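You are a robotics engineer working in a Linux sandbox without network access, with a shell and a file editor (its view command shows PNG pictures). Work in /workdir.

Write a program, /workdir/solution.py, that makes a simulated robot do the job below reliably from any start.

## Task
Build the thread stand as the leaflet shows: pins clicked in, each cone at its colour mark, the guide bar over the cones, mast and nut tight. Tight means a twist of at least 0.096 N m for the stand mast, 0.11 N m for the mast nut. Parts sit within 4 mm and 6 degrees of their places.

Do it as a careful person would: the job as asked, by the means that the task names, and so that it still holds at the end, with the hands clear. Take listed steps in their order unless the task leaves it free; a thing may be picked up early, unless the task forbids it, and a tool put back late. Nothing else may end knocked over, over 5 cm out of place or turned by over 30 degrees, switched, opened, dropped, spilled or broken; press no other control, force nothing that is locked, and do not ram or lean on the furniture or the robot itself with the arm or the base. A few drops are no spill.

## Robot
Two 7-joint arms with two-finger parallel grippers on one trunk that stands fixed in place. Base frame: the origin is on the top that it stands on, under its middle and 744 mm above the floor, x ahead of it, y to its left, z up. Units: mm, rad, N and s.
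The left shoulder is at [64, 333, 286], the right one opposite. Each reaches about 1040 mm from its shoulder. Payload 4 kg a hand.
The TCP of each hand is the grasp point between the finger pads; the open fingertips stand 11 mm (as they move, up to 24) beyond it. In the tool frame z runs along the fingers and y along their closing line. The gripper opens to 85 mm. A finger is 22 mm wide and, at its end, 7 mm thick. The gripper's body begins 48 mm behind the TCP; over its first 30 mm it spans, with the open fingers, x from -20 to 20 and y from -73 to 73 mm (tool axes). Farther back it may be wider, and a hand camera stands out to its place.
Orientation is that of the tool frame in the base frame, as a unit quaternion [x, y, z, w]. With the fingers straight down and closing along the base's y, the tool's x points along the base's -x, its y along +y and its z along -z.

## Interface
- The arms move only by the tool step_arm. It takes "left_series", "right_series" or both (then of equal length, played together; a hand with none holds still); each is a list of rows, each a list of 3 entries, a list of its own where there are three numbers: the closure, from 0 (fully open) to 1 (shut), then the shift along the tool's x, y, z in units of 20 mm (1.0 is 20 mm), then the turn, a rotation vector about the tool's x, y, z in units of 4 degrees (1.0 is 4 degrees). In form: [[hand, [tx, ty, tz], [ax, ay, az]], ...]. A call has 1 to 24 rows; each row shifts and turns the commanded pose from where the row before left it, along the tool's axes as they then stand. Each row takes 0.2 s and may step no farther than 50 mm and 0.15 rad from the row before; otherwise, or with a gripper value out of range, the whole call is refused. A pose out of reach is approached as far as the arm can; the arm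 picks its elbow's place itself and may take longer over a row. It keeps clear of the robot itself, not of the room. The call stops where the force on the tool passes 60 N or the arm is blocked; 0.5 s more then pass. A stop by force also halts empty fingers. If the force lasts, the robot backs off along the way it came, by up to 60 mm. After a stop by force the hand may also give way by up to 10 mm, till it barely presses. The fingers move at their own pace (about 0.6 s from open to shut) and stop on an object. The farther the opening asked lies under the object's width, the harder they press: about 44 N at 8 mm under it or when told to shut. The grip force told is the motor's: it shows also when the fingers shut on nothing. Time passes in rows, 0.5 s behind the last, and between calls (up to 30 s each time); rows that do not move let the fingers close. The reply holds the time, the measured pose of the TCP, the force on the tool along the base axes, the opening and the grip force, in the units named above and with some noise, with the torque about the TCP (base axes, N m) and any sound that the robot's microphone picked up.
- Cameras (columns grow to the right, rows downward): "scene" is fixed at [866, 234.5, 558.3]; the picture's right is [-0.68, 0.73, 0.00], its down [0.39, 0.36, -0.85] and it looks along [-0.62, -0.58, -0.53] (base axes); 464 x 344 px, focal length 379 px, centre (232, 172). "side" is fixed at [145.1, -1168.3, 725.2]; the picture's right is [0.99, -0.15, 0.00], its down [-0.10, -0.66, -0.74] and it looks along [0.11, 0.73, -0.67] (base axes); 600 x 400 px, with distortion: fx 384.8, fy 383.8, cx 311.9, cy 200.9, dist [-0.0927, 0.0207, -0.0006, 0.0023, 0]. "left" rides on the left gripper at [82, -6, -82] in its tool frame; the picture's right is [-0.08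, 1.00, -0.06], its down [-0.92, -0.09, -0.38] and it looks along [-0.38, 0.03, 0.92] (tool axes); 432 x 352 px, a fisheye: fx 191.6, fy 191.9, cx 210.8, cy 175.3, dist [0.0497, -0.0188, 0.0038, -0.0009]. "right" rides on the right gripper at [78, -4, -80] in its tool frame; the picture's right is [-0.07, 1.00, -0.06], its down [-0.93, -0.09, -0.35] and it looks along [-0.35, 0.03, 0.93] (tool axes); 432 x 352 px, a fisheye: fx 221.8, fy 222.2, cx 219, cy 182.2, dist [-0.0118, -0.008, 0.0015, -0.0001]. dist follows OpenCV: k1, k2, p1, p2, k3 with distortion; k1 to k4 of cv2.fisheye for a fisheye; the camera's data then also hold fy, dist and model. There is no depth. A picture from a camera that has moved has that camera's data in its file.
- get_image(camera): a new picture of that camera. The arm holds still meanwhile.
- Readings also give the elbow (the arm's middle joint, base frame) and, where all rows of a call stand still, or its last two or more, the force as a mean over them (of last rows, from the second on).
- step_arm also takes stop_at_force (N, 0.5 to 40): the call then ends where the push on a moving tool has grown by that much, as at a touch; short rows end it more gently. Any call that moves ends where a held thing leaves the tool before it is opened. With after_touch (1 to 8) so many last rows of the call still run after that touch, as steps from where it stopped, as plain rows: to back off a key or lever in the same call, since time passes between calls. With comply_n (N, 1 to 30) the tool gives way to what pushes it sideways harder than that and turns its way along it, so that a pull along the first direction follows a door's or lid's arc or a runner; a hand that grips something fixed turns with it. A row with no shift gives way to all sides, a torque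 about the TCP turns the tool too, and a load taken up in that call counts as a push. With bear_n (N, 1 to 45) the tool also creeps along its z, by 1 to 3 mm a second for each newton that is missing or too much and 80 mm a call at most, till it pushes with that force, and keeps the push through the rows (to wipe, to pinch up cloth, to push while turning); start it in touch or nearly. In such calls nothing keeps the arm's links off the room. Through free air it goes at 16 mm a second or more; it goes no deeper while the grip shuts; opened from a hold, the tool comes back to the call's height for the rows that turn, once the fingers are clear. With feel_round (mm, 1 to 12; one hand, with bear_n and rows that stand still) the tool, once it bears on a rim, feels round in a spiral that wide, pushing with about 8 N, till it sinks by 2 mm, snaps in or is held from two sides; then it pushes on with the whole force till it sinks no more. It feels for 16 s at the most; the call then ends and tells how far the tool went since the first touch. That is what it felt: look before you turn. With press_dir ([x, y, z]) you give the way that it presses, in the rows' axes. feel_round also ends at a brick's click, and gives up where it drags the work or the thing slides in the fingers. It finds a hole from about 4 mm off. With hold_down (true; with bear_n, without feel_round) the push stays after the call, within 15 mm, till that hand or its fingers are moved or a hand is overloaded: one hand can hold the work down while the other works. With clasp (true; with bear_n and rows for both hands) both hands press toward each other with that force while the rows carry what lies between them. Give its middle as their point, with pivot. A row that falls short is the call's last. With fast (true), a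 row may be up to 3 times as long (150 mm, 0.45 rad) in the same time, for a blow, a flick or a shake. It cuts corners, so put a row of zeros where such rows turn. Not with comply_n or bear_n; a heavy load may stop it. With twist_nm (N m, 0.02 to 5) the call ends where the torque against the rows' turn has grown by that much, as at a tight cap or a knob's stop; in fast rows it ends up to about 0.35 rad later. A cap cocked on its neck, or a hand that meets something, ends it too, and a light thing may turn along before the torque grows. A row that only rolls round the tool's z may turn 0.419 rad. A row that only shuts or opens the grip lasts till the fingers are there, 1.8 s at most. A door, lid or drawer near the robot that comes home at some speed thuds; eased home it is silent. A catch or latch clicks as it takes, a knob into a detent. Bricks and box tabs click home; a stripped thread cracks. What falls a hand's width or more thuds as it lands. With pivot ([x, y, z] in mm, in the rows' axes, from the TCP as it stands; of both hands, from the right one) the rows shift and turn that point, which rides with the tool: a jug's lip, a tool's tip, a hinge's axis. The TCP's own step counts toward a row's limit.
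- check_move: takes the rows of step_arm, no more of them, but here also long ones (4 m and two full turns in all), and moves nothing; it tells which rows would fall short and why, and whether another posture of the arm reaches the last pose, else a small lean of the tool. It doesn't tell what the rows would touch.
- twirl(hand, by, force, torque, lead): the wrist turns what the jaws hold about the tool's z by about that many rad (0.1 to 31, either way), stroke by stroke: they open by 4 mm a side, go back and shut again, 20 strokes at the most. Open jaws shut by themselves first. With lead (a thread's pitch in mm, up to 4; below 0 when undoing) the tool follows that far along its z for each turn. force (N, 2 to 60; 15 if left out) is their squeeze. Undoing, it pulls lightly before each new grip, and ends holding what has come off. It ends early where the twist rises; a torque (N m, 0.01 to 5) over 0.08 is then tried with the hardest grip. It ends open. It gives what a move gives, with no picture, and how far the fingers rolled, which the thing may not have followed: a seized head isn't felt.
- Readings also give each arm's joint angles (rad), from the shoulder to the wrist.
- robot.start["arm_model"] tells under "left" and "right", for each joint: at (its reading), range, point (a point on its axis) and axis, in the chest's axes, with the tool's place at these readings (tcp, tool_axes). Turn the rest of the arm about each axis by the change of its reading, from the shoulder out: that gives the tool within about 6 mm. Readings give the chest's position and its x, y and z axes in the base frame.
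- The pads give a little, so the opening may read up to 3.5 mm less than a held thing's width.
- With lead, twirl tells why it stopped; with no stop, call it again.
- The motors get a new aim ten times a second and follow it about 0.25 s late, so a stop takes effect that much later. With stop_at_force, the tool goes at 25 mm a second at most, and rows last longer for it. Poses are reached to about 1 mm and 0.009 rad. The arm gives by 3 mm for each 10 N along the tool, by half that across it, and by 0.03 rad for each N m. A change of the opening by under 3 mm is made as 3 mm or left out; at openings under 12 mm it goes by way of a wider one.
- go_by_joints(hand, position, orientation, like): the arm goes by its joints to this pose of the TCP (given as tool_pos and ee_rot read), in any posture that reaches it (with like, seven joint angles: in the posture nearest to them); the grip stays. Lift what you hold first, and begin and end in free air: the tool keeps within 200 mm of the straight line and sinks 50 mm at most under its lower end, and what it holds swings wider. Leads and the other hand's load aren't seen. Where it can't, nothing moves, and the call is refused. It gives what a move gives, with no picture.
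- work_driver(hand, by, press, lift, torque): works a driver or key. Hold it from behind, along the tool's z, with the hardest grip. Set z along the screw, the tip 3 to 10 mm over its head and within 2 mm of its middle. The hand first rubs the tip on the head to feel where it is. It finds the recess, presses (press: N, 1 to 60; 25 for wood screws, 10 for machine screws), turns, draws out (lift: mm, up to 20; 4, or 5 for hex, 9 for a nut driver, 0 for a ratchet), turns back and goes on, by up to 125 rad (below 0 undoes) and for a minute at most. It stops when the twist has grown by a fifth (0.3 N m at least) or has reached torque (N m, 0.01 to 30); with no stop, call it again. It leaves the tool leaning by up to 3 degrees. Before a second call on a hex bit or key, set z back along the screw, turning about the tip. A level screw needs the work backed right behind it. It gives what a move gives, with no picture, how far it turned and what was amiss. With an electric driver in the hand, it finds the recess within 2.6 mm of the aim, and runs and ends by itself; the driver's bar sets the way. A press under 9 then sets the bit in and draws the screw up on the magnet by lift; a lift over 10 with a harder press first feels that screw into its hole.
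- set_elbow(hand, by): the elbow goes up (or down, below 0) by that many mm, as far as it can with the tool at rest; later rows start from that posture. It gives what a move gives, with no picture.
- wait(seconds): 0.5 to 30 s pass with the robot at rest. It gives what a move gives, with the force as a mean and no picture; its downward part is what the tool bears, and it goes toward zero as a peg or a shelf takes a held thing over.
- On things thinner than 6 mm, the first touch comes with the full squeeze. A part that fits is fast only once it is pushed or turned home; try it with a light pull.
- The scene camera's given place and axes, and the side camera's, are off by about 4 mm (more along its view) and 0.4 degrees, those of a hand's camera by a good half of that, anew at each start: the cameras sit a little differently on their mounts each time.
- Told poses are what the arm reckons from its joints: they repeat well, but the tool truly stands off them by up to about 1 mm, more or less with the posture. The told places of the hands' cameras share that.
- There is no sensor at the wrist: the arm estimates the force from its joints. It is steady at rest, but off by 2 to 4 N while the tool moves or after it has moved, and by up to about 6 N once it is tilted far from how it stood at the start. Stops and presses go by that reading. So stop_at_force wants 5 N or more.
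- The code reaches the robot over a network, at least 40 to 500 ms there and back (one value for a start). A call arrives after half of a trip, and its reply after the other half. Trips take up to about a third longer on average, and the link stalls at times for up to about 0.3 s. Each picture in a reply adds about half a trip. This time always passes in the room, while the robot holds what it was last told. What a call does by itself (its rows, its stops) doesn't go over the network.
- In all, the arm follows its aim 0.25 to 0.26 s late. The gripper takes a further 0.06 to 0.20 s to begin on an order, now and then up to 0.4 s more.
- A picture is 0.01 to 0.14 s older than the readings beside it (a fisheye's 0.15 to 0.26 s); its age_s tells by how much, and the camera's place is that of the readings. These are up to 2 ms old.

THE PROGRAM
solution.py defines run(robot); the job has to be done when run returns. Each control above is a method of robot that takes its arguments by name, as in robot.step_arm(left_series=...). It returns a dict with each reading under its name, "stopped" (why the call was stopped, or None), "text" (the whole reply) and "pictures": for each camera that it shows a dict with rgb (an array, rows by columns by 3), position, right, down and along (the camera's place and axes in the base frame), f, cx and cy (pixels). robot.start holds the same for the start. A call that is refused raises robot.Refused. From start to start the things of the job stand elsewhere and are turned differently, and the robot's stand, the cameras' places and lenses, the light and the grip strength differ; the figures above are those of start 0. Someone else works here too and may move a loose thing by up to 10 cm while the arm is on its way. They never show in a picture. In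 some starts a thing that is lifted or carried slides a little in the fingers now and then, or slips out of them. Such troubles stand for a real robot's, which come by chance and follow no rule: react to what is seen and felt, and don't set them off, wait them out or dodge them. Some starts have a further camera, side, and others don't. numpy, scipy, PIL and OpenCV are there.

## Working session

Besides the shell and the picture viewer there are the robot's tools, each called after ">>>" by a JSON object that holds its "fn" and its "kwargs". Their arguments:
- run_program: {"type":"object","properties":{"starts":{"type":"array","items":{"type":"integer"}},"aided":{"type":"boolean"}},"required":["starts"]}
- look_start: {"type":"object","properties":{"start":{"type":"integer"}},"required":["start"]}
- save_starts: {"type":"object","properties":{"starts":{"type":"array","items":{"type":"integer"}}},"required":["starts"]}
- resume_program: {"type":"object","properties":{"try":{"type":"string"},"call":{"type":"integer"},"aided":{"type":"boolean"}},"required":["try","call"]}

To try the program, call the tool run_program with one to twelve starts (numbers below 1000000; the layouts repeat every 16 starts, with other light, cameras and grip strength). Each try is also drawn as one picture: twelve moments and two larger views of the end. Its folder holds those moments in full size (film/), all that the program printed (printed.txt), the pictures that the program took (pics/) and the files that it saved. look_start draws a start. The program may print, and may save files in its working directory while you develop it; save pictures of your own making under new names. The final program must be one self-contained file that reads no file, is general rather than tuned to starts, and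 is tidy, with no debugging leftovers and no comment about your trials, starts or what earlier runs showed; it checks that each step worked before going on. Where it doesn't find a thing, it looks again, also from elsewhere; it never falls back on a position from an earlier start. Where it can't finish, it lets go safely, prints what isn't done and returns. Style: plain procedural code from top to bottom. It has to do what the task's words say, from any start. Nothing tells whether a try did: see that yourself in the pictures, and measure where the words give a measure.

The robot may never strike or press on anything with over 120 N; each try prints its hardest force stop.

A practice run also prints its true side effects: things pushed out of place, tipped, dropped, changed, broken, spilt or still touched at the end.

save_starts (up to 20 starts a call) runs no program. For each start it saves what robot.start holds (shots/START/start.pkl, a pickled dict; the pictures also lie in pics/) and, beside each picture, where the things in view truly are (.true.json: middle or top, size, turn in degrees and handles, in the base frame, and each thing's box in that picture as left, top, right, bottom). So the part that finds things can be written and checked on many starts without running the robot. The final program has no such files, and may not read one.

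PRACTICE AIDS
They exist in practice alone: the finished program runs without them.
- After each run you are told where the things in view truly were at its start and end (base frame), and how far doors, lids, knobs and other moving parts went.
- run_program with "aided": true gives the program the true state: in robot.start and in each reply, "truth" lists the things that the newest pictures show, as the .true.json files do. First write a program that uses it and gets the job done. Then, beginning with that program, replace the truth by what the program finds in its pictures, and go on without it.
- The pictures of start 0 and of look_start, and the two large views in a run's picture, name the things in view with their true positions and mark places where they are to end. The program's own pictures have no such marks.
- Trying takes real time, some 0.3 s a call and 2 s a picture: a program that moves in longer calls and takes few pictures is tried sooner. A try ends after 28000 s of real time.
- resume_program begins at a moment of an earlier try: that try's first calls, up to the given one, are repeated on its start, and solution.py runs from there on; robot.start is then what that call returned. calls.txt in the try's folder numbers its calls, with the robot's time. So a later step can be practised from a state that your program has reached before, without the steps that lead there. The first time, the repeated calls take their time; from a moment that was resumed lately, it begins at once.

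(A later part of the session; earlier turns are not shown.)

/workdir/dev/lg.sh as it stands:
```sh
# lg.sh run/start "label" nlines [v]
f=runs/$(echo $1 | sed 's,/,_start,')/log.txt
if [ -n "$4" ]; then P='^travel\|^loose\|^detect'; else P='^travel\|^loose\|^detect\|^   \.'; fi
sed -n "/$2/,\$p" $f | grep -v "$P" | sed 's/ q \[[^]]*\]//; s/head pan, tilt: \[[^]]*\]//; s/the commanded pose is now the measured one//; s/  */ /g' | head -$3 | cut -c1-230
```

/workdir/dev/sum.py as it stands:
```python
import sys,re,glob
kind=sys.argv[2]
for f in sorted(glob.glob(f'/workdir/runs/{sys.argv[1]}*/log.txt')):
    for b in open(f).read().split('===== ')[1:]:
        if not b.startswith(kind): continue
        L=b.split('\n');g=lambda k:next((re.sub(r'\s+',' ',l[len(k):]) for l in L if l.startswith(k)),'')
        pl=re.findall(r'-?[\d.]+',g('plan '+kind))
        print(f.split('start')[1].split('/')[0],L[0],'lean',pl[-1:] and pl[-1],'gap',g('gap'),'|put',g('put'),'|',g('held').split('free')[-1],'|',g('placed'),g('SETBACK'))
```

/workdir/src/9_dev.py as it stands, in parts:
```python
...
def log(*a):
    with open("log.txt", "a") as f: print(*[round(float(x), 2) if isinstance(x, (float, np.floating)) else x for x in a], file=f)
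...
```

```bash
cd /workdir && sh dev/lg.sh 013/5 "===== nut" 200 v | grep -A200 '^off' | cut -c1-150 | sed -n '1,12p;36,56p'; echo; sh dev/lg.sh 013/4 "===== nut" 200 v | grep -A200 '^held' | cut -c1-150 | sed -n '1p;5,16p'; python dev/sum.py 013 nut | grep -v 'no grip' | cut -c1-170
```

```text
off [ 0.39 -0.74 2.6 ]
 . 1143.3 r [200.1, -377.1, 230.2] F [0.1, 0.9, 1.4] g 26.9 37.1 stopped in row 1 (right hand): the force on the tool changed by as much as was asked;
depth 5.99 over home [ 0.3 -0.11 5.8 ]
 . 1146.8 r [200.7, -376.4, 230.6] F [1.2, 2.9, 4.4] g 26.9 37.2
 . 1148.5 r [200.7, -376.3, 230.6] F [-0.1, -0.1, 0.2] g 36.7 0.0
 . 1152.0 r [199.8, -377.3, 229.5] F [-0.9, 0.3, 0.1] g 36.7 0.1
 . 1153.9 r [199.4, -377.1, 230.4] F [-1.8, -0.1, 1.4] g 36.7 0.2
 . 1155.2 r [200.3, -377.1, 230.3] F [-0.8, -0.1, 0.4] g 27.1 22.3
 . 1157.1 r [200.3, -376.9, 230.4] F [0.3, 0.3, 0.1] g 27.1 22.1 stopped in row 3 (right hand): the torque grew by the amount asked; 
 . 1158.6 r [200.3, -376.9, 230.3] F [-0.4, 0.3, -0.7] g 36.5 0.1
 . 1160.2 r [200.2, -376.4, 231.1] F [-0.5, -0.4, -1.1] g 36.5 0.0
 . 1166.6 r [200.2, -376.4, 230.7] F [-1.1, 0.8, 0.1] g 40.8 0.1 fingers rolled: 0.698 strokes: 1
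 . 1237.2 r [200.2, -376.5, 229.5] F [-1.4, 0.5, -0.6] g 40.8 0.0 fingers rolled: 0.698 strokes: 1
 . 1238.5 r [200.2, -376.5, 229.4] F [-1.5, 0.5, -0.4] g 36.7 0.1
 . 1241.9 r [200.2, -377.3, 229.6] F [-1.2, -0.3, -0.6] g 36.7 0.2
 . 1245.9 r [199.8, -377.0, 229.0] F [-0.7, 1.8, 0.3] g 36.7 0.0
 . 1247.2 r [199.9, -377.0, 229.0] F [1.3, 2.1, 0.3] g 26.9 18.2
 . 1249.4 r [199.9, -376.7, 229.1] F [-0.6, 1.6, 0.1] g 26.9 18.6 stopped in row 4 (right hand): the torque grew by the amount asked; 
 . 1250.7 r [199.9, -376.7, 229.1] F [-1.4, 1.4, 0.0] g 37.2 0.0
 . 1252.1 r [200.0, -376.6, 228.8] F [-0.9, 0.6, -0.4] g 37.2 0.1
 . 1258.4 r [200.1, -376.5, 228.8] F [-1.0, 0.9, 0.4] g 41.3 0.1 fingers rolled: 0.698 strokes: 1
 . 1265.0 r [200.1, -376.7, 228.9] F [-1.2, -0.3, -0.6] g 41.3 0.1 fingers rolled: 0.698 strokes: 1
 . 1266.2 r [200.2, -376.8, 228.9] F [-1.2, -0.4, -0.6] g 36.5 0.1
 . 1269.6 r [199.8, -377.2, 229.0] F [-1.2, 1.6, -0.1] g 36.5 0.0
 . 1273.4 r [199.2, -377.1, 228.4] F [-1.2, 0.7, -0.6] g 36.5 0.0
 . 1274.8 r [199.9, -377.3, 228.6] F [0.1, 0.1, -0.5] g 27.1 20.4
 . 1276.2 r [199.9, -377.1, 228.6] F [-0.5, 0.1, 1.0] g 27.1 20.3 stopped in row 3 (right hand): the torque grew by the amount asked; 
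 . 1277.7 r [199.9, -377.1, 228.5] F [-1.3, 0.4, 0.2] g 36.5 0.0
 . 1279.6 r [200.3, -377.3, 228.7] F [-1.1, 1.3, -0.6] g 36.5 0.0
 . 1285.7 r [200.3, -376.9, 228.4] F [0.2, 0.1, -0.6] g 40.8 0.1 fingers rolled: 0.698 strokes: 1
 . 1292.0 r [200.2, -377.0, 228.4] F [-0.7, 0.3, -0.4] g 40.8 0.0 fingers rolled: 0.698 strokes: 1
 . 1293.2 r [200.2, -376.9, 228.4] F [-0.6, 0.2, -0.4] g 36.7 0.0
 . 1296.5 r [200.1, -377.1, 228.5] F [-2.0, 0.5, -0.2] g 36.7 0.1

held 0.6 [-0.02 -0.18 -0. ] free 0.63 [ 0.28 -0.38 -0.21] [0.14 1.3 0. ]
off [-0.63 0.58 2.13]
 . 1323.4 l [197.5, 307.7, 225.7] F [-1.2, 0.1, 0.2] g 25.2 28.9 stopped in row 1 (left hand): the force on the tool changed by as much as was asked; 
depth 5.87 over home [ 0.47 -0.12 5.39]
 . 1330.0 l [197.6, 308.6, 225.3] F [-0.9, 0.2, 1.9] g 25.2 29.3
 . 1331.0 l [197.4, 307.6, 224.0] F [-2.0, -1.3, -0.8] g 35.6 0.1
 . 1334.0 l [196.9, 308.0, 223.9] F [-1.6, -0.3, -0.3] g 35.6 0.1
 . 1339.6 l [197.4, 307.9, 225.8] F [-2.6, -1.1, -0.2] g 35.6 0.0
 . 1340.8 l [197.4, 307.9, 225.8] F [-2.8, -1.0, 0.4] g 26.0 20.2
 . 1344.4 l [197.1, 307.9, 225.9] F [-1.4, -1.5, -0.5] g 26.0 20.6 stopped in row 1 (left hand): the torque grew by the amount asked; 
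 . 1345.4 l [197.0, 307.9, 225.8] F [-1.5, -1.5, -0.9] g 35.2 0.1
 . 1347.3 l [197.1, 308.0, 226.2] F [-1.7, -0.1, -0.9] g 35.2 0.0
 . 1353.4 l [197.2, 308.3, 226.1] F [-1.9, -0.6, -1.2] g 38.8 0.0 fingers rolled: 0.698 strokes: 1
11 nut 0.0 0 lean 0 gap  26.5 27.13 |put  3.52 78.28 0 0 |  0.53 [ 0.08 -0.18 -0.25] [0.06 0.06 0. ] |  0.52 [ 0.13 -0.4 1.92] 
12 nut 0.0 0 lean 0 gap  17.2 27.31 |put  |  |   the nut is not in the fingers
12 nut 0.0 1 lean 0 gap  26.4 27.31 |put  3.52 97.53 0 0 |  0.61 [0.08 0.29 0.11] [0.25 0.68 0. ] |   the nut did not go on
12 nut 0.0 2 lean [] gap  |put  3.52 97.7 0 0 |  0.62 [ 0.2 0.06 -0.67] [ 0.19 -0.15 0. ] |   the nut does not get tight
14 nut 0.0 0 lean 0 gap  18.5 28.09 |put  |  |   the nut is not in the fingers
14 nut 0.0 1 lean 0 gap  27.6 28.09 |put  3.52 70.93 0 0 |  0.49 [ 0.11 -0.51 -0.29] [ 0.2 -0.55 -0. ] |   the nut does not get tight
14 nut 0.0 2 lean [] gap  |put  3.52 70.77 0 0 |  -0.09 [ 0.07 -0.27 -0.31] [-0.08 -0.28 -0. ] |   the nut did not go on
4 nut 0.0 0 lean 0 gap  25.2 26.27 |put  3.52 91.16 0 0 |  0.63 [ 0.28 -0.38 -0.21] [0.14 1.3 0. ] |   the nut does not get tight
4 nut 0.0 1 lean [] gap  |put  3.52 91.15 0 0 |  |   the nut slipped from the fingers
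4 nut 0.0 2 lean [] gap  |put  |  |   no nut is in sight
5 nut 0.0 0 lean 0 gap  27.1 27.52 |put  3.52 81.63 0 0 |  0.51 [ 1.01 0.55 -0.5 ] [0.38 0.65 0. ] |  0.49 [ 0.3 -0.67 2.67] 
6 nut 0.0 0 lean 0 gap  25.9 26.3 |put  3.52 103.93 0 0 |  0.51 [ 0.21 0.04 -0.85] [-0.04 -0.16 -0. ] |  0.47 [ 0.35 -0.21 1.88] 
```

```bash
cd /workdir && python dev/sum.py 013_start12 p | cut -c1-170; sh dev/lg.sh 013/12 "===== pin -128" 16 | grep 'depth\|press'; sh dev/lg.sh 013/14 "===== pad -52" 60 v | grep -A6 '^off' | cut -c1-170; cat > dev/t8.py <<'E'
import re,glob,numpy as np
for f in sorted(glob.glob('/workdir/runs/01[23]*/log.txt')):
    for b in open(f).read().split('===== ')[1:]:
        m=re.search(r'view (\d+)\nstand.*\nheld (\S+) \[(.*?)\] free (\S+) \[(.*?)\] \[(.*?)\]',b)
        if m:
            d=np.array(m[5].split(),float);r=np.array(m[6].split(),float)
            if float(m[4])<.4 or abs(d).max()>2.6 or abs(r).max()>3: print(f.split('/')[3],b.split('\n')[0],'v',m[1],m[2],m[4],d,r)
E
python dev/t8.py
```

```text
12 pin -52.0 0 lean -16 gap  11.7 11.7 |put  2.22 327.77 0 0 |  0.65 [-1.29 -0.03 0.08] [ 0.02 -0.65 0. ] |  0.49 [-0.09 0.71 2.8 ] 
12 pin 52.0 0 lean -24 gap  11.2 11.7 |put  0.25 402.68 0 0 |  0.49 [-1.35 -0.29 1.18] [-0.04 -0.07 -0. ] |  0.49 [-0.38 0.03 -1.07] 
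12 pin -128.0 0 lean -8 gap  11.7 11.7 |put  0.01 327.78 0 0 |  0.58 [-1.45 0.24 0.86] [ 0.07 -0.21 0. ] |  0.03 [ 0.02 0.08 -0.31] 
12 pin 128.0 0 lean -16 gap  11.7 11.7 |put  0.01 402.55 0 0 |  0.4 [-1.27 -0.01 0.97] [ 0.14 -0.21 -0. ] |  0.44 [ 0.1 -0.04 -2.88] 
12 pad -52.0 0 lean -8 gap  48.4 52.66 |put  38.33 327.82 60.46 -5 |  0.49 [-0.16 0.47 -0.62] [ 0.46 -1.59 0. ] |  0.01 [ 0.04 -0.28 -2.06] 
12 pad 52.0 0 lean -8 gap  51.7 52.66 |put  55.36 402.69 60.46 -10 |  0.53 [-0.02 0.02 0.24] [ 0.22 -0.19 -0. ] |  0.55 [-0.07 -0.32 -2.18] 
12 pad -128.0 0 lean -8 gap  51.9 52.66 |put  13.54 327.77 24 0 |  0.58 [-0.27 0.26 -0.25] [-0.26 -0.94 0. ] |  0.49 [-0.62 -0.61 3.86] 
12 pad 128.0 0 lean -8 gap  51.9 52.66 |put  35.24 402.72 60.46 -5 |  0.6 [-0.07 0.18 0.05] [ 0.15 -0.14 0. ] |  0.47 [-0.62 -0.58 -1.75] 
depth 5.6 over home [ 0.08 -0.17 9.03]
press 0.0
pressed [ 0.09 -0.17 -14.7 ] ['snap']
off [ 0.36 -0.28 2.99]
 . 809.3 r [199.2, -465.1, 89.6] F [-0.4, -0.2, 1.4] g 47.9 0.0 stops so far: 1, the hardest at 60 N stopped in row 2 (right hand): the held thing left the tool; 
depth 28.01 over home [ 0.16 -0.08 52.24]
 . 810.6 r [199.3, -465.2, 89.5] F [-0.3, 0.0, 1.5] g 67.9 0.0 stops so far: 1, the hardest at 60 N
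 . 811.9 r [198.8, -465.3, 140.7] F [0.1, 0.1, -1.2] g 67.9 0.1 stops so far: 1, the hardest at 60 N
 . 813.0 r [198.8, -465.1, 140.4] F [0.1, 0.3, -1.0] g 67.9 0.1 stops so far: 1, the hardest at 60 N
 view 32
012_start1 pad 52.0 0 v 40 0.33 0.53 [-0.15  0.24  0.15] [-0.33 -3.51 -0.  ]
012_start1 cone -52.0 0 v 68 0.32 0.42 [ 2.25 -0.04 -2.75] [ 0.52 -0.44  0.  ]
012_start1 cone -128.0 0 v 76 0.39 0.52 [ 0.19 -0.09 -2.82] [-0.03 -0.96 -0.  ]
012_start3 pin 52.0 0 v 24 0.34 0.3 [-1.84  0.18  1.65] [0.01 0.59 0.  ]
012_start3 cone 128.0 0 v 87 0.41 0.5 [ 1.36 -0.15 -2.65] [-0.04 -1.16  0.  ]
012_start4 mast 0.0 0 v 16 0.31 0.35 [-1.48 -1.37 -0.32] [ 0.8   3.11 -0.  ]
012_start4 pin 52.0 0 v 24 0.38 0.39 [-1.52 -0.38  0.62] [-0.14 -0.57 -0.  ]
012_start7 pin 128.0 0 v 32 0.35 0.38 [-1.09 -0.06  1.14] [-0.12 -0.3  -0.  ]
012_start9 pin -52.0 0 v 20 0.21 0.17 [-0.21 -0.07 -0.98] [-0.09  2.36  0.  ]
012_start9 pin 52.0 0 v 24 0.23 0.19 [-0.16  0.17 -0.22] [ 0.06  0.15 -0.  ]
012_start9 pin 128.0 0 v 32 0.14 0.07 [-0.67 -0.02 -0.41] [-0.09 -0.28 -0.  ]
012_start9 pad -52.0 0 v 36 0.15 0.66 [-1.01  0.3   0.3 ] [0.11 5.37 0.  ]
012_start9 cone 128.0 0 v 80 0.45 0.54 [-0.04  0.08 -2.74] [ 0.24 -1.3   0.  ]
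013_start0 pin -52.0 0 v 19 0.44 0.33 [-0.35 -0.1   1.2 ] [ 0.12 -1.37  0.  ]
013_start0 pin 52.0 0 v 22 0.12 0.3 [-2.01 -0.17  2.32] [-0.09  0.81  0.  ]
013_start0 pin -128.0 0 v 25 0.29 0.28 [-1.75 -0.09  1.48] [ 0.25  0.21 -0.  ]
013_start0 pin 128.0 0 v 28 0.32 0.36 [-1.56 -0.25  1.49] [-0.02  0.43  0.  ]
013_start0 cone -52.0 0 v 55 0.44 0.46 [ 2.8   0.09 -1.8 ] [0.15 0.7  0.  ]
013_start10 pin -52.0 0 v 19 0.23 0.24 [0.57 0.16 0.11] [-0.09  0.44 -0.  ]
013_start10 pad 52.0 0 v 34 0.01 0.01 [-0.47 -0.09 -0.97] [ 0.02 -0.64 -0.  ]
013_start10 holder 128.0 0 v 52 0.29 0.35 [ 1.74 -0.32 -0.12] [ 0.13  2.12 -0.  ]
013_start10 cone -52.0 0 v 55 0.34 0.49 [ 2.05 -0.45 -2.76] [-0.06 -0.61  0.  ]
013_start10 cone -128.0 1 v 69 0.43 0.51 [ 0.58 -0.51 -2.96] [-0.02 -1.02 -0.  ]
013_start11 cone -52.0 0 v 55 0.38 0.54 [ 1.52 -0.09 -2.72] [-0.08 -0.79  0.  ]
013_start12 mast 0.0 0 v 16 0.3 0.51 [-3.86  0.04  3.05] [ 0.12 -0.39  0.  ]
013_start13 pin 128.0 0 v 28 0.44 0.37 [-0.28 -0.17 -0.18] [ 0.17 -0.83 -0.  ]
013_start14 cone -52.0 1 v 70 0.4 0.5 [ 1.23  0.14 -2.71] [ 0.05 -1.15  0.  ]
013_start14 cone -128.0 0 v 76 0.45 0.54 [-0.17  0.39 -2.9 ] [-0.2 -1.3 -0. ]
013_start14 nut 0.0 2 v 93 -0.08 -0.09 [ 0.07 -0.27 -0.31] [-0.08 -0.28 -0.  ]
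013_start15 mast 0.0 0 v 16 0.59 0.65 [-2.1   0.67  3.01] [-0.01  0.19  0.  ]
013_start15 pin 128.0 0 v 28 0.41 0.4 [-1.14  0.24  2.83] [ 0.13  0.87 -0.  ]
013_start2 pin 52.0 0 v 22 0.38 0.38 [-0.51  0.    0.4 ] [-0.06 -0.43 -0.  ]
013_start4 pin 52.0 0 v 22 0.35 0.36 [-1.41 -0.35  1.15] [-0.25 -0.21 -0.  ]
013_start4 holder 128.0 0 v 80 0.23 0.3 [ 2.36 -0.04  0.33] [ 0.1   2.65 -0.  ]
013_start5 pad -128.0 0 v 37 0.31 0.39 [ 0.52 -0.09 -1.07] [-0.38 -2.   -0.  ]
013_start6 cone 128.0 0 v 71 0.35 0.46 [ 0.87  0.38 -3.01] [-0.06 -1.3  -0.  ]
013_start8 pad -128.0 0 v 37 -0.04 -0.05 [-0.68  0.08 -1.33] [-0.01 -1.37  0.  ]
013_start8 cone -52.0 0 v 55 0.36 0.49 [ 1.47  0.27 -3.34] [ 0.38 -0.92  0.  ]
```

```bash
cd /workdir && ls && ls dev && wc -l src/*.py && cat src/0_head.py src/1_cam.py src/2_parts.py
```

```text
dev
pics
runs
shots
solution.py
src
start0
R.py
S.py
Z.py
a.png
b.png
build.sh
cal.pkl
e1.py
e2.py
found.pkl
kin.py
ld.py
lg.sh
lib.py
ls.py
ls.txt
mot.py
o.txt
resume.py
scene.png
sh.py
side.png
state.py
sum.py
t.py
t2.py
t3.py
t4.py
t5.py
t6.py
t7.py
t8.py
   41 src/0_head.py
  134 src/1_cam.py
  189 src/2_parts.py
  185 src/3_arm.py
  140 src/4_plan.py
  159 src/5_see.py
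  194 src/6_job.py
   27 src/9_dev.py
 1069 total
"""Builds the thread stand: mast, pins, felt pads, cone holders, cones, guide bar and nut.

The arm next to the stand's base does the work. Its hand camera finds each part by the part's
edges, watches it in the fingers and checks it in its place. Lengths are in mm.
"""
import cv2
import numpy as np
from scipy.spatial.transform import Rotation

UP = np.array([0.0, 0.0, 1.0])
ZERO = [0.0, 0.0, 0.0]


class Setback(Exception):
    """A step did not work."""


def unit(v):
    v = np.asarray(v, float)
    return v / (np.linalg.norm(v, axis=-1, keepdims=True) + 1e-12)


def rotation(vector):
    return Rotation.from_rotvec(vector).as_matrix()


def rotation_vector(matrix):
    return Rotation.from_matrix(matrix).as_rotvec()


def at_height(point, z):
    return np.array([point[0], point[1], z], float)


def apart(a, b):
    """The horizontal distance of two points."""
    return float(np.hypot(a[0] - b[0], a[1] - b[1]))


def heading(direction):
    return np.degrees(np.arctan2(direction[1], direction[0]))


# ---------------------------------------------------------------- pictures

FINE = 2


def project(view, points):
    """The pixels of base-frame points in a picture."""
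    local = (points - view["position"]) @ view["axes"]
    x, y, z = local[..., 0], local[..., 1], local[..., 2]
    k = view["dist"]
    radius = np.hypot(x, y) + 1e-9
    if view["model"] == "fisheye":
        t = np.arctan2(radius, z)
        gain = t * (1 + t * t * (k[0] + t * t * (k[1] + t * t * (k[2] + t * t * k[3])))) / radius
    else:
        t = np.minimum(radius / np.maximum(z, 1e-3), 1.5)
        gain = t * (1 + t * t * (k[0] + t * t * k[1])) / radius
    return np.stack([x * gain, y * gain], -1) * view["focal"] + view["centre"]


def sample(image, pixels, zoom=1):
    """Image values between the pixels; zero outside."""
    flat = ((pixels + 0.5) * zoom - 0.5).astype(np.float32).reshape(-1, 2)
    grid = np.resize(flat, (len(flat) // 1024 + 1, 1024, 2))
    values = cv2.remap(image, grid, None, cv2.INTER_LINEAR).reshape(grid.size // 2, -1)
    return values[:len(flat)].reshape(pixels.shape[:-1] + image.shape[2:])


def remount(view, mount):
    """The view with its camera shifted and turned from the told pose, in the camera's axes."""
    position, axes = view["told"]
    return dict(view, position=position + axes @ mount[:3], axes=axes @ rotation(mount[3:] / 200))


def make_view(picture, mount, hand):
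    """A picture with its edge maps; the hand (point groups) and the lens's dark rim are masked."""
    axes = Rotation.from_matrix(np.stack([picture[k] for k in ("right", "down", "along")], 1)).as_matrix()
    rgb = np.asarray(picture["rgb"], np.float32)
    view = remount({"told": (np.array(picture["position"], float), axes), "rgb": rgb,
                    "focal": np.array([picture["f"], picture.get("fy", picture["f"])]),
                    "centre": np.array([picture["cx"], picture["cy"]]) - 0.5,
                    "dist": picture.get("dist", np.zeros(4)), "model": picture.get("model")}, mount)

    level = cv2.resize(np.sqrt(rgb + 10), None, fx=FINE, fy=FINE, interpolation=cv2.INTER_CUBIC)
    level = cv2.GaussianBlur(level, None, 0.6 * FINE)
    gx, gy = (cv2.Sobel(level, cv2.CV_32F, i, 1 - i, scale=FINE / 8) for i in (1, 0))
    xx, yy, xy = (gx * gx).mean(2), (gy * gy).mean(2), (gx * gy).mean(2)
    peak = cv2.dilate(xx + yy, cv2.getStructuringElement(cv2.MORPH_ELLIPSE, (7, 7)))
    peak = cv2.GaussianBlur(peak, None, 1.0) + 0.1 ** 2
    view["edges"] = np.dstack([(xx - yy) / peak, 2 * xy / peak, gx.mean(2), gy.mean(2)])
    view["slopes"] = np.dstack([xx, yy, xy])

    _, areas = cv2.connectedComponents((cv2.blur(rgb.max(2), (3, 3)) < 9).astype(np.uint8))
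    corners = areas[[0, 0, -1, -1], [0, -1, 0, -1]]
    hidden = np.isin(areas, corners[corners > 0]).astype(np.uint8)
    for points in hand:
        cv2.fillConvexPoly(hidden, cv2.convexHull(project(view, points).round().astype(np.int32)), 1)
    view["open"] = 1 - cv2.dilate(hidden, np.ones((7, 7))).astype(np.float32)
    return view


def edge_pixels(view, points, tangents):
    """Edge elements in a picture: their pixels and their normals, which point out of the part."""
    pixels = project(view, points)
    along = unit(project(view, points + 0.2 * tangents) - pixels)
    return pixels, np.stack([-along[..., 1], along[..., 0]], -1)


def edge_match(view, pixels, normals, shade):
    """How well the picture's edges lie along the elements, from -1 to 1."""
    found = sample(view["edges"], pixels, FINE)
    nx, ny = normals[..., 0], normals[..., 1]
    match = found[..., 0] * (nx * nx - ny * ny) + found[..., 1] * 2 * nx * ny
    wrong_way = shade * (found[..., 2] * nx + found[..., 3] * ny) > 0
    return np.where(wrong_way, np.minimum(match, 0), match)


def score(views, outline, origins, axes, least=0.5):
    """The mean edge match of an outline at many poses, with at least so many views' worth in sight."""
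    total, seen = np.zeros(len(origins)), np.zeros(len(origins))
    for view in views:
        in_sight = np.nonzero(unit(origins - view["position"]) @ view["axes"][:, 2] > 0.35)[0]
        for some in np.array_split(in_sight, len(in_sight) // 4000 + 1):
            points, tangents, shade, weight = outline(origins[some], axes[some], view["position"])
            pixels, normals = edge_pixels(view, points, tangents)
            weight = weight / (weight.sum(1, keepdims=True) + 1e-9) * sample(view["open"], pixels)
            total[some] += (weight * edge_match(view, pixels, normals, shade)).sum(1)
            seen[some] += weight.sum(1)
    return total / np.maximum(seen, least)


def edge_offsets(view, pixels, normals, shade, reach):
    """How far along its normal each element's edge lies in the picture, and how clear it is."""
    steps = np.arange(-reach, reach + 0.01, 0.5)
    along, normals = pixels[:, None] + normals[:, None] * steps[:, None], normals[:, None]
    nx, ny = normals[..., 0], normals[..., 1]
    slopes = sample(view["slopes"], along, FINE)
    slope = np.sqrt(np.abs(slopes[..., 0] * nx * nx + slopes[..., 1] * ny * ny + 2 * slopes[..., 2] * nx * ny))
    before, here, after = slope[:, :-2], slope[:, 1:-1], slope[:, 2:]
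    clear = edge_match(view, along, normals, shade[:, None])[:, 1:-1] * ((here >= before) & (here > after))
    best = np.arange(len(pixels)), np.argmax(clear * np.exp(-(steps[1:-1] / reach) ** 2), 1)
    between = (before - after)[best] / ((before - 2 * here + after)[best] - 1e-9)
    return steps[1:-1][best[1]] + 0.25 * np.clip(between, -1, 1), np.maximum(clear[best] - 0.15, 0)


def fit(scene, spread, reaches=(4, 3, 2, 2, 2)):
    """The parameters, about zero within spread, that lay scene(parameters) on the pictures' edges.

    scene gives a list of (view, outline, origin, axes).
    """
    def elements(values):
        return [(view, *(item[0] for item in outline(origin[None], axes[None], view["position"])))
                for view, outline, origin, axes in scene(values)]

    values, prior = np.zeros(len(spread)), 0.5 / np.square(spread)
    for reach in reaches:
        nudged = [elements(values + 0.05 * row) for row in np.eye(len(values))]
        slopes, offsets, weights = [], [], []
        for index, (view, points, tangents, shade, weight) in enumerate(elements(values)):
            pixels, normals = edge_pixels(view, points, tangents)
            offset, clear = edge_offsets(view, pixels, normals, shade, reach)
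            slopes.append(np.stack([((project(*other[index][:2]) - pixels) * normals).sum(1) / 0.05
                                    for other in nudged], 1))
            offsets.append(offset)
            weights.append(weight * clear * sample(view["open"], pixels))
        slopes, offsets, weights = np.vstack(slopes), np.concatenate(offsets), np.concatenate(weights)
        step = np.zeros(len(values))
        for width in (reach, reach / 2, reach / 3, reach / 3):
            weighed = slopes.T * weights / (1 + ((offsets - slopes @ step) / width) ** 2) ** 2
            step = np.linalg.solve(weighed @ slopes + np.diag(prior), weighed @ offsets - prior * values)
        values = values + step
    return values


# ---------------------------------------------------------------- the parts' outlines

SEATS = (-128.0, -52.0, 52.0, 128.0)
BASE_THICK, TRAY_THICK, BAR_THICK = 23.0, 9.0, 8.0
MARK_OUT = -42.3
LIGHT, DARK = 1, -1


def flat_outline(scale, z, rectangles, holes):
    """The outline of a flat face: rectangles (x, y, length, width, shade) and holes (x, radius)."""
    rows = []
    for x, y, length, width, shade in rectangles:
        corners = np.array([[-1, -1], [1, -1], [1, 1], [-1, 1], [-1, -1]]) * [length / 2, width / 2] + [x, y]
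        for a, b in zip(corners, corners[1:]):
            count = int(np.linalg.norm(b - a) / 30) + 3
            rows += [(*(a + (b - a) * (i + 1) / (count + 1)), z, *unit(b - a), 0, shade) for i in range(count)]
    for x, radius in holes:
        rows += [(x + radius * np.cos(a), radius * np.sin(a), z, -np.sin(a), np.cos(a), 0, DARK)
                 for a in np.arange(10) * np.pi / 5]
    rows = np.array(rows)

    def outline(origins, axes, eye):
        ones, turned = np.ones((len(origins), len(rows))), axes.transpose(0, 2, 1)
        return origins[:, None] + scale * rows[:, :3] @ turned, rows[:, 3:6] @ turned, ones * rows[:, 6], ones
    return outline


def base_outline(scale, holes=SEATS):
    marks = [(x, MARK_OUT, 44, 18, DARK) for x in SEATS]
    return flat_outline(scale, 0, [(0, 0, 340.8, 110.8, LIGHT)] + marks, [(x, 5.9) for x in holes])


def bar_outline(scale):
    return flat_outline(scale, BAR_THICK, [(0, 0, 287, 20.8, LIGHT)], [(0, 2.6)] + [(x, 2.2) for x in SEATS])


def upright(yaw):
    return rotation(np.multiply.outer(yaw, UP))


def grid_about(centre, reach, step):
    x, y = np.meshgrid(*[np.arange(-reach, reach + 1e-6, step)] * 2)
    return (centre + np.stack([x, y, 0 * x], -1))[np.hypot(x, y) <= reach]


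def strongest(origins, scores, spacing, count):
    """Indices of the best scores that lie apart."""
    chosen, scores = [], scores.copy()
    while len(chosen) < count and scores.max() > 0:
        chosen.append(int(np.argmax(scores)))
        scores[np.linalg.norm(origins - origins[chosen[-1]], axis=1) < spacing] = 0
    return chosen


def flat_candidates(view, outline, centre, reach, count):
    """Likely level poses (origin, yaw) of a flat outline, at the height of centre."""
    step, half = 2.5, 76
    line = np.arange(-reach - step * half, reach + step * half, step)
    ground = centre + np.stack([*np.meshgrid(line, line), np.zeros((len(line),) * 2)], -1)
    pixels = project(view, ground)
    grey = cv2.GaussianBlur(np.sqrt(sample(view["rgb"].min(2), pixels) + 10), None, 1.0)
    slopes = [cv2.Sobel(grey, cv2.CV_32F, i, 1 - i, scale=1 / 8) for i in (1, 0)]
    gain = sample(view["open"], pixels) / (np.hypot(*slopes) + 0.15)
    best, best_yaw = np.zeros(grey.shape), np.zeros(grey.shape)
    for yaw in np.radians(np.arange(0, 360, 2.0)):
        points, tangents, shade, _ = (item[0] for item in outline(np.zeros((1, 3)), upright([yaw]), None))
        column, row = (np.round(points[:, :2] / step).astype(int) + half).T
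        response = 0
        for slope, inward in zip(slopes, (-tangents[:, 1], tangents[:, 0])):
            kernel = np.zeros((2 * half + 1,) * 2, np.float32)
            np.add.at(kernel, (row, column), shade * inward / len(shade))
            response = response + cv2.filter2D(slope * gain, -1, kernel, borderType=cv2.BORDER_CONSTANT)
        best_yaw[response > best] = yaw
        best = np.maximum(best, response)
    best[np.linalg.norm(ground - centre, axis=-1) > reach] = 0
    ground = ground.reshape(-1, 3)
    return [(ground[i], best_yaw.flat[i]) for i in strongest(ground, best.ravel(), 12, count)]


# Sections of the round parts from foot to top: (radius, height, weight of the circle there, its
# shade, weight of the side that follows). The last circle of a hollow part is its bore.
SECTIONS = {
    "mast": [(7.9, 0, 0.5, 0, 4), (8, 180, 1.5, 0, 0), (2.6, 180, 0, 0, 1), (2.3, 200, 0.5, 0, 0)],
    "pin": [(5.5, 0, 0.3, DARK, 0.3), (5.5, 14, 0, 0, 0), (6, 14, 0, 0, 3), (5.7, 84, 0, 0, 0.5),
            (3.1, 95, 2, LIGHT, 0)],
    "pad": [(26.8, 0, 2, DARK, 0), (26.8, 8.7, 3, 0, 0), (6.3, 8.7, 1, 0, 0)],
    "holder": [(16, 0, 2, DARK, 2), (11.7, 42, 1.5, 0, 0), (5.6, 42, 1.5, DARK, 0)],
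    "cone": [(26.3, 6, 1.5, 0, 3), (19.3, 89.5, 1.5, 0, 0), (12, 89.5, 0, 0, 0.3), (12, 100, 1, 0, 0),
             (7.9, 100, 2, DARK, 0)],
    "nut": [(13.8, 0, 2, 0, 0.5), (13.5, 11, 3, 0, 0), (2.5, 11, 1.5, DARK, 0)],
    "stud": [(3.5, 0, 1, DARK, 2), (3.5, 17, 1, 0, 0)],
}


def round_outline(kind, scale):
    """The outline of a round part as seen from an eye: its visible circles and its two sides."""
    section = np.array(SECTIONS[kind], float) * [scale, scale, 1, 1, 1]
    ends = np.vstack([[0, section[0, 1]], section[:, :2], [0, section[-1, 1]]])
    faces = unit(np.diff(ends, axis=0))[:, ::-1] * [1, -1]
    circles, sides = [], []
    for i, (radius, z, weight, shade, side_weight) in enumerate(section):
        count = 2 * int(4 + radius / 3) if weight else 0
        circles += [(radius, z, (k + 0.5) * 2 * np.pi / count, weight / count, shade, *faces[i], *faces[i + 1])
                    for k in range(count)]
        dr, dz = ends[i + 2] - ends[i + 1]
        count = int(1.5 + dz / 14) if side_weight else 0
        sides += [(radius + dr * (k + 0.5) / count, z + dz * (k + 0.5) / count, sign, side_weight / count / 2,
                   shade, dr / dz) for k in range(count) for sign in (-1, 1)]
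    circles, sides = np.array(circles).T, np.array(sides).reshape(-1, 6).T

    def outline(origins, axes, eye):
        up = axes[:, None, :, 2]
        high = ((eye - origins[:, None]) * up).sum(-1)
        toward = eye - origins[:, None] - high[..., None] * up
        far, toward = np.linalg.norm(toward, axis=-1) + 1e-6, unit(toward)
        across = np.cross(up, toward)

        def outward(angle):
            return np.cos(angle)[..., None] * toward + np.sin(angle)[..., None] * across

        radius, z, angle, weight, shade, *normals = circles
        facing = [(far * np.cos(angle) - radius) * nr + (high - z) * nz > 0 for nr, nz in (normals[:2], normals[2:])]
        first = (radius[:, None] * outward(angle) + z[:, None] * up + origins[:, None],
                 outward(angle + np.pi / 2) * np.sign(high - z)[..., None],
                 shade * (high - z > 0.5 * far), weight * (facing[0] | facing[1]) * 8)
        radius, z, sign, weight, shade, slope = sides
        cosine = (radius + slope * (high - z)) / far
        rim = outward(sign * np.arccos(np.clip(cosine, -1, 1)))
        second = (radius[:, None] * rim + z[:, None] * up + origins[:, None],
                  (slope[:, None] * rim + up) * sign[:, None], shade + 0 * far, weight * (np.abs(cosine) < 0.8) * 8)
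        return [np.concatenate(pair, 1) for pair in zip(first, second)]
    return outline


def new_part(kind, scale, origin, axes):
    """A part at a pose. Its spine is a row of discs (x, y, z, radius) that fill it out."""
    if kind == "bar":
        outline, spine = bar_outline(scale), [(x, 0, z, 11) for x in np.linspace(-134, 134, 19) for z in (0, BAR_THICK)]
    else:
        radii, heights = np.array(SECTIONS[kind])[:, :2].T
        levels = np.arange(0, heights[-1], 18)
        outline = round_outline(kind, scale)
        spine = [(0, 0, z, r) for z, r in sorted([*zip(levels, np.interp(levels, heights, radii)), *zip(heights, radii)])]
    return {"kind": kind, "origin": origin, "axes": axes, "outline": outline, "spine": scale * np.array(spine)}


def part_points(part):
    angles = np.arange(12) * np.pi / 6
    ring = np.stack([np.cos(angles), np.sin(angles), 0 * angles], 1)
    points = part["spine"][:, None, :3] + part["spine"][:, None, 3:] * ring
    return points.reshape(-1, 3) @ part["axes"].T + part["origin"]


def part_posts(part):
    """Upright posts (x, y, radius, top) that hold a part."""
    x, y, z = (part["spine"][:, :3] @ part["axes"].T + part["origin"]).T
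    radii = part["spine"][:, 3]
    return np.stack([x, y, radii, z + radii * np.hypot(*part["axes"][:2, 2])], 1)


def without(view, parts):
    """The view with some parts masked."""
    mask = view["open"].copy()
    for part in parts:
        rings = project(view, part_points(part)).round().astype(np.int32).reshape(-1, 12, 2)
        for first in range(len(rings)):
            hull = cv2.convexHull(rings[first:first + 4].reshape(-1, 2))
            cv2.fillConvexPoly(mask, hull, 0)
            cv2.polylines(mask, [hull], True, 0, 3)
    return dict(view, open=mask)


def freedoms(shifts, turns=ZERO, axes=np.eye(3)):
    """Ways in which a part may be off: so many mm along the axes and degrees about them."""
    rows = np.kron(np.eye(2), axes.T) * np.r_[shifts, np.radians(turns)][:, None]
    return rows[rows.any(1)]


def refine(views, part, ways, reaches=(4, 3, 2, 2), least=0.5):
    """The part as it fits the views, with its score."""
    def pose(values):
        twist = values @ ways
        return part["origin"] + twist[:3], rotation(twist[3:]) @ part["axes"]

    origin, axes = pose(fit(lambda values: [(view, part["outline"], *pose(values)) for view in views],
                            np.ones(len(ways)), reaches))
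    return dict(part, origin=origin, axes=axes, score=score(views, part["outline"], origin[None], axes[None], least)[0])
```

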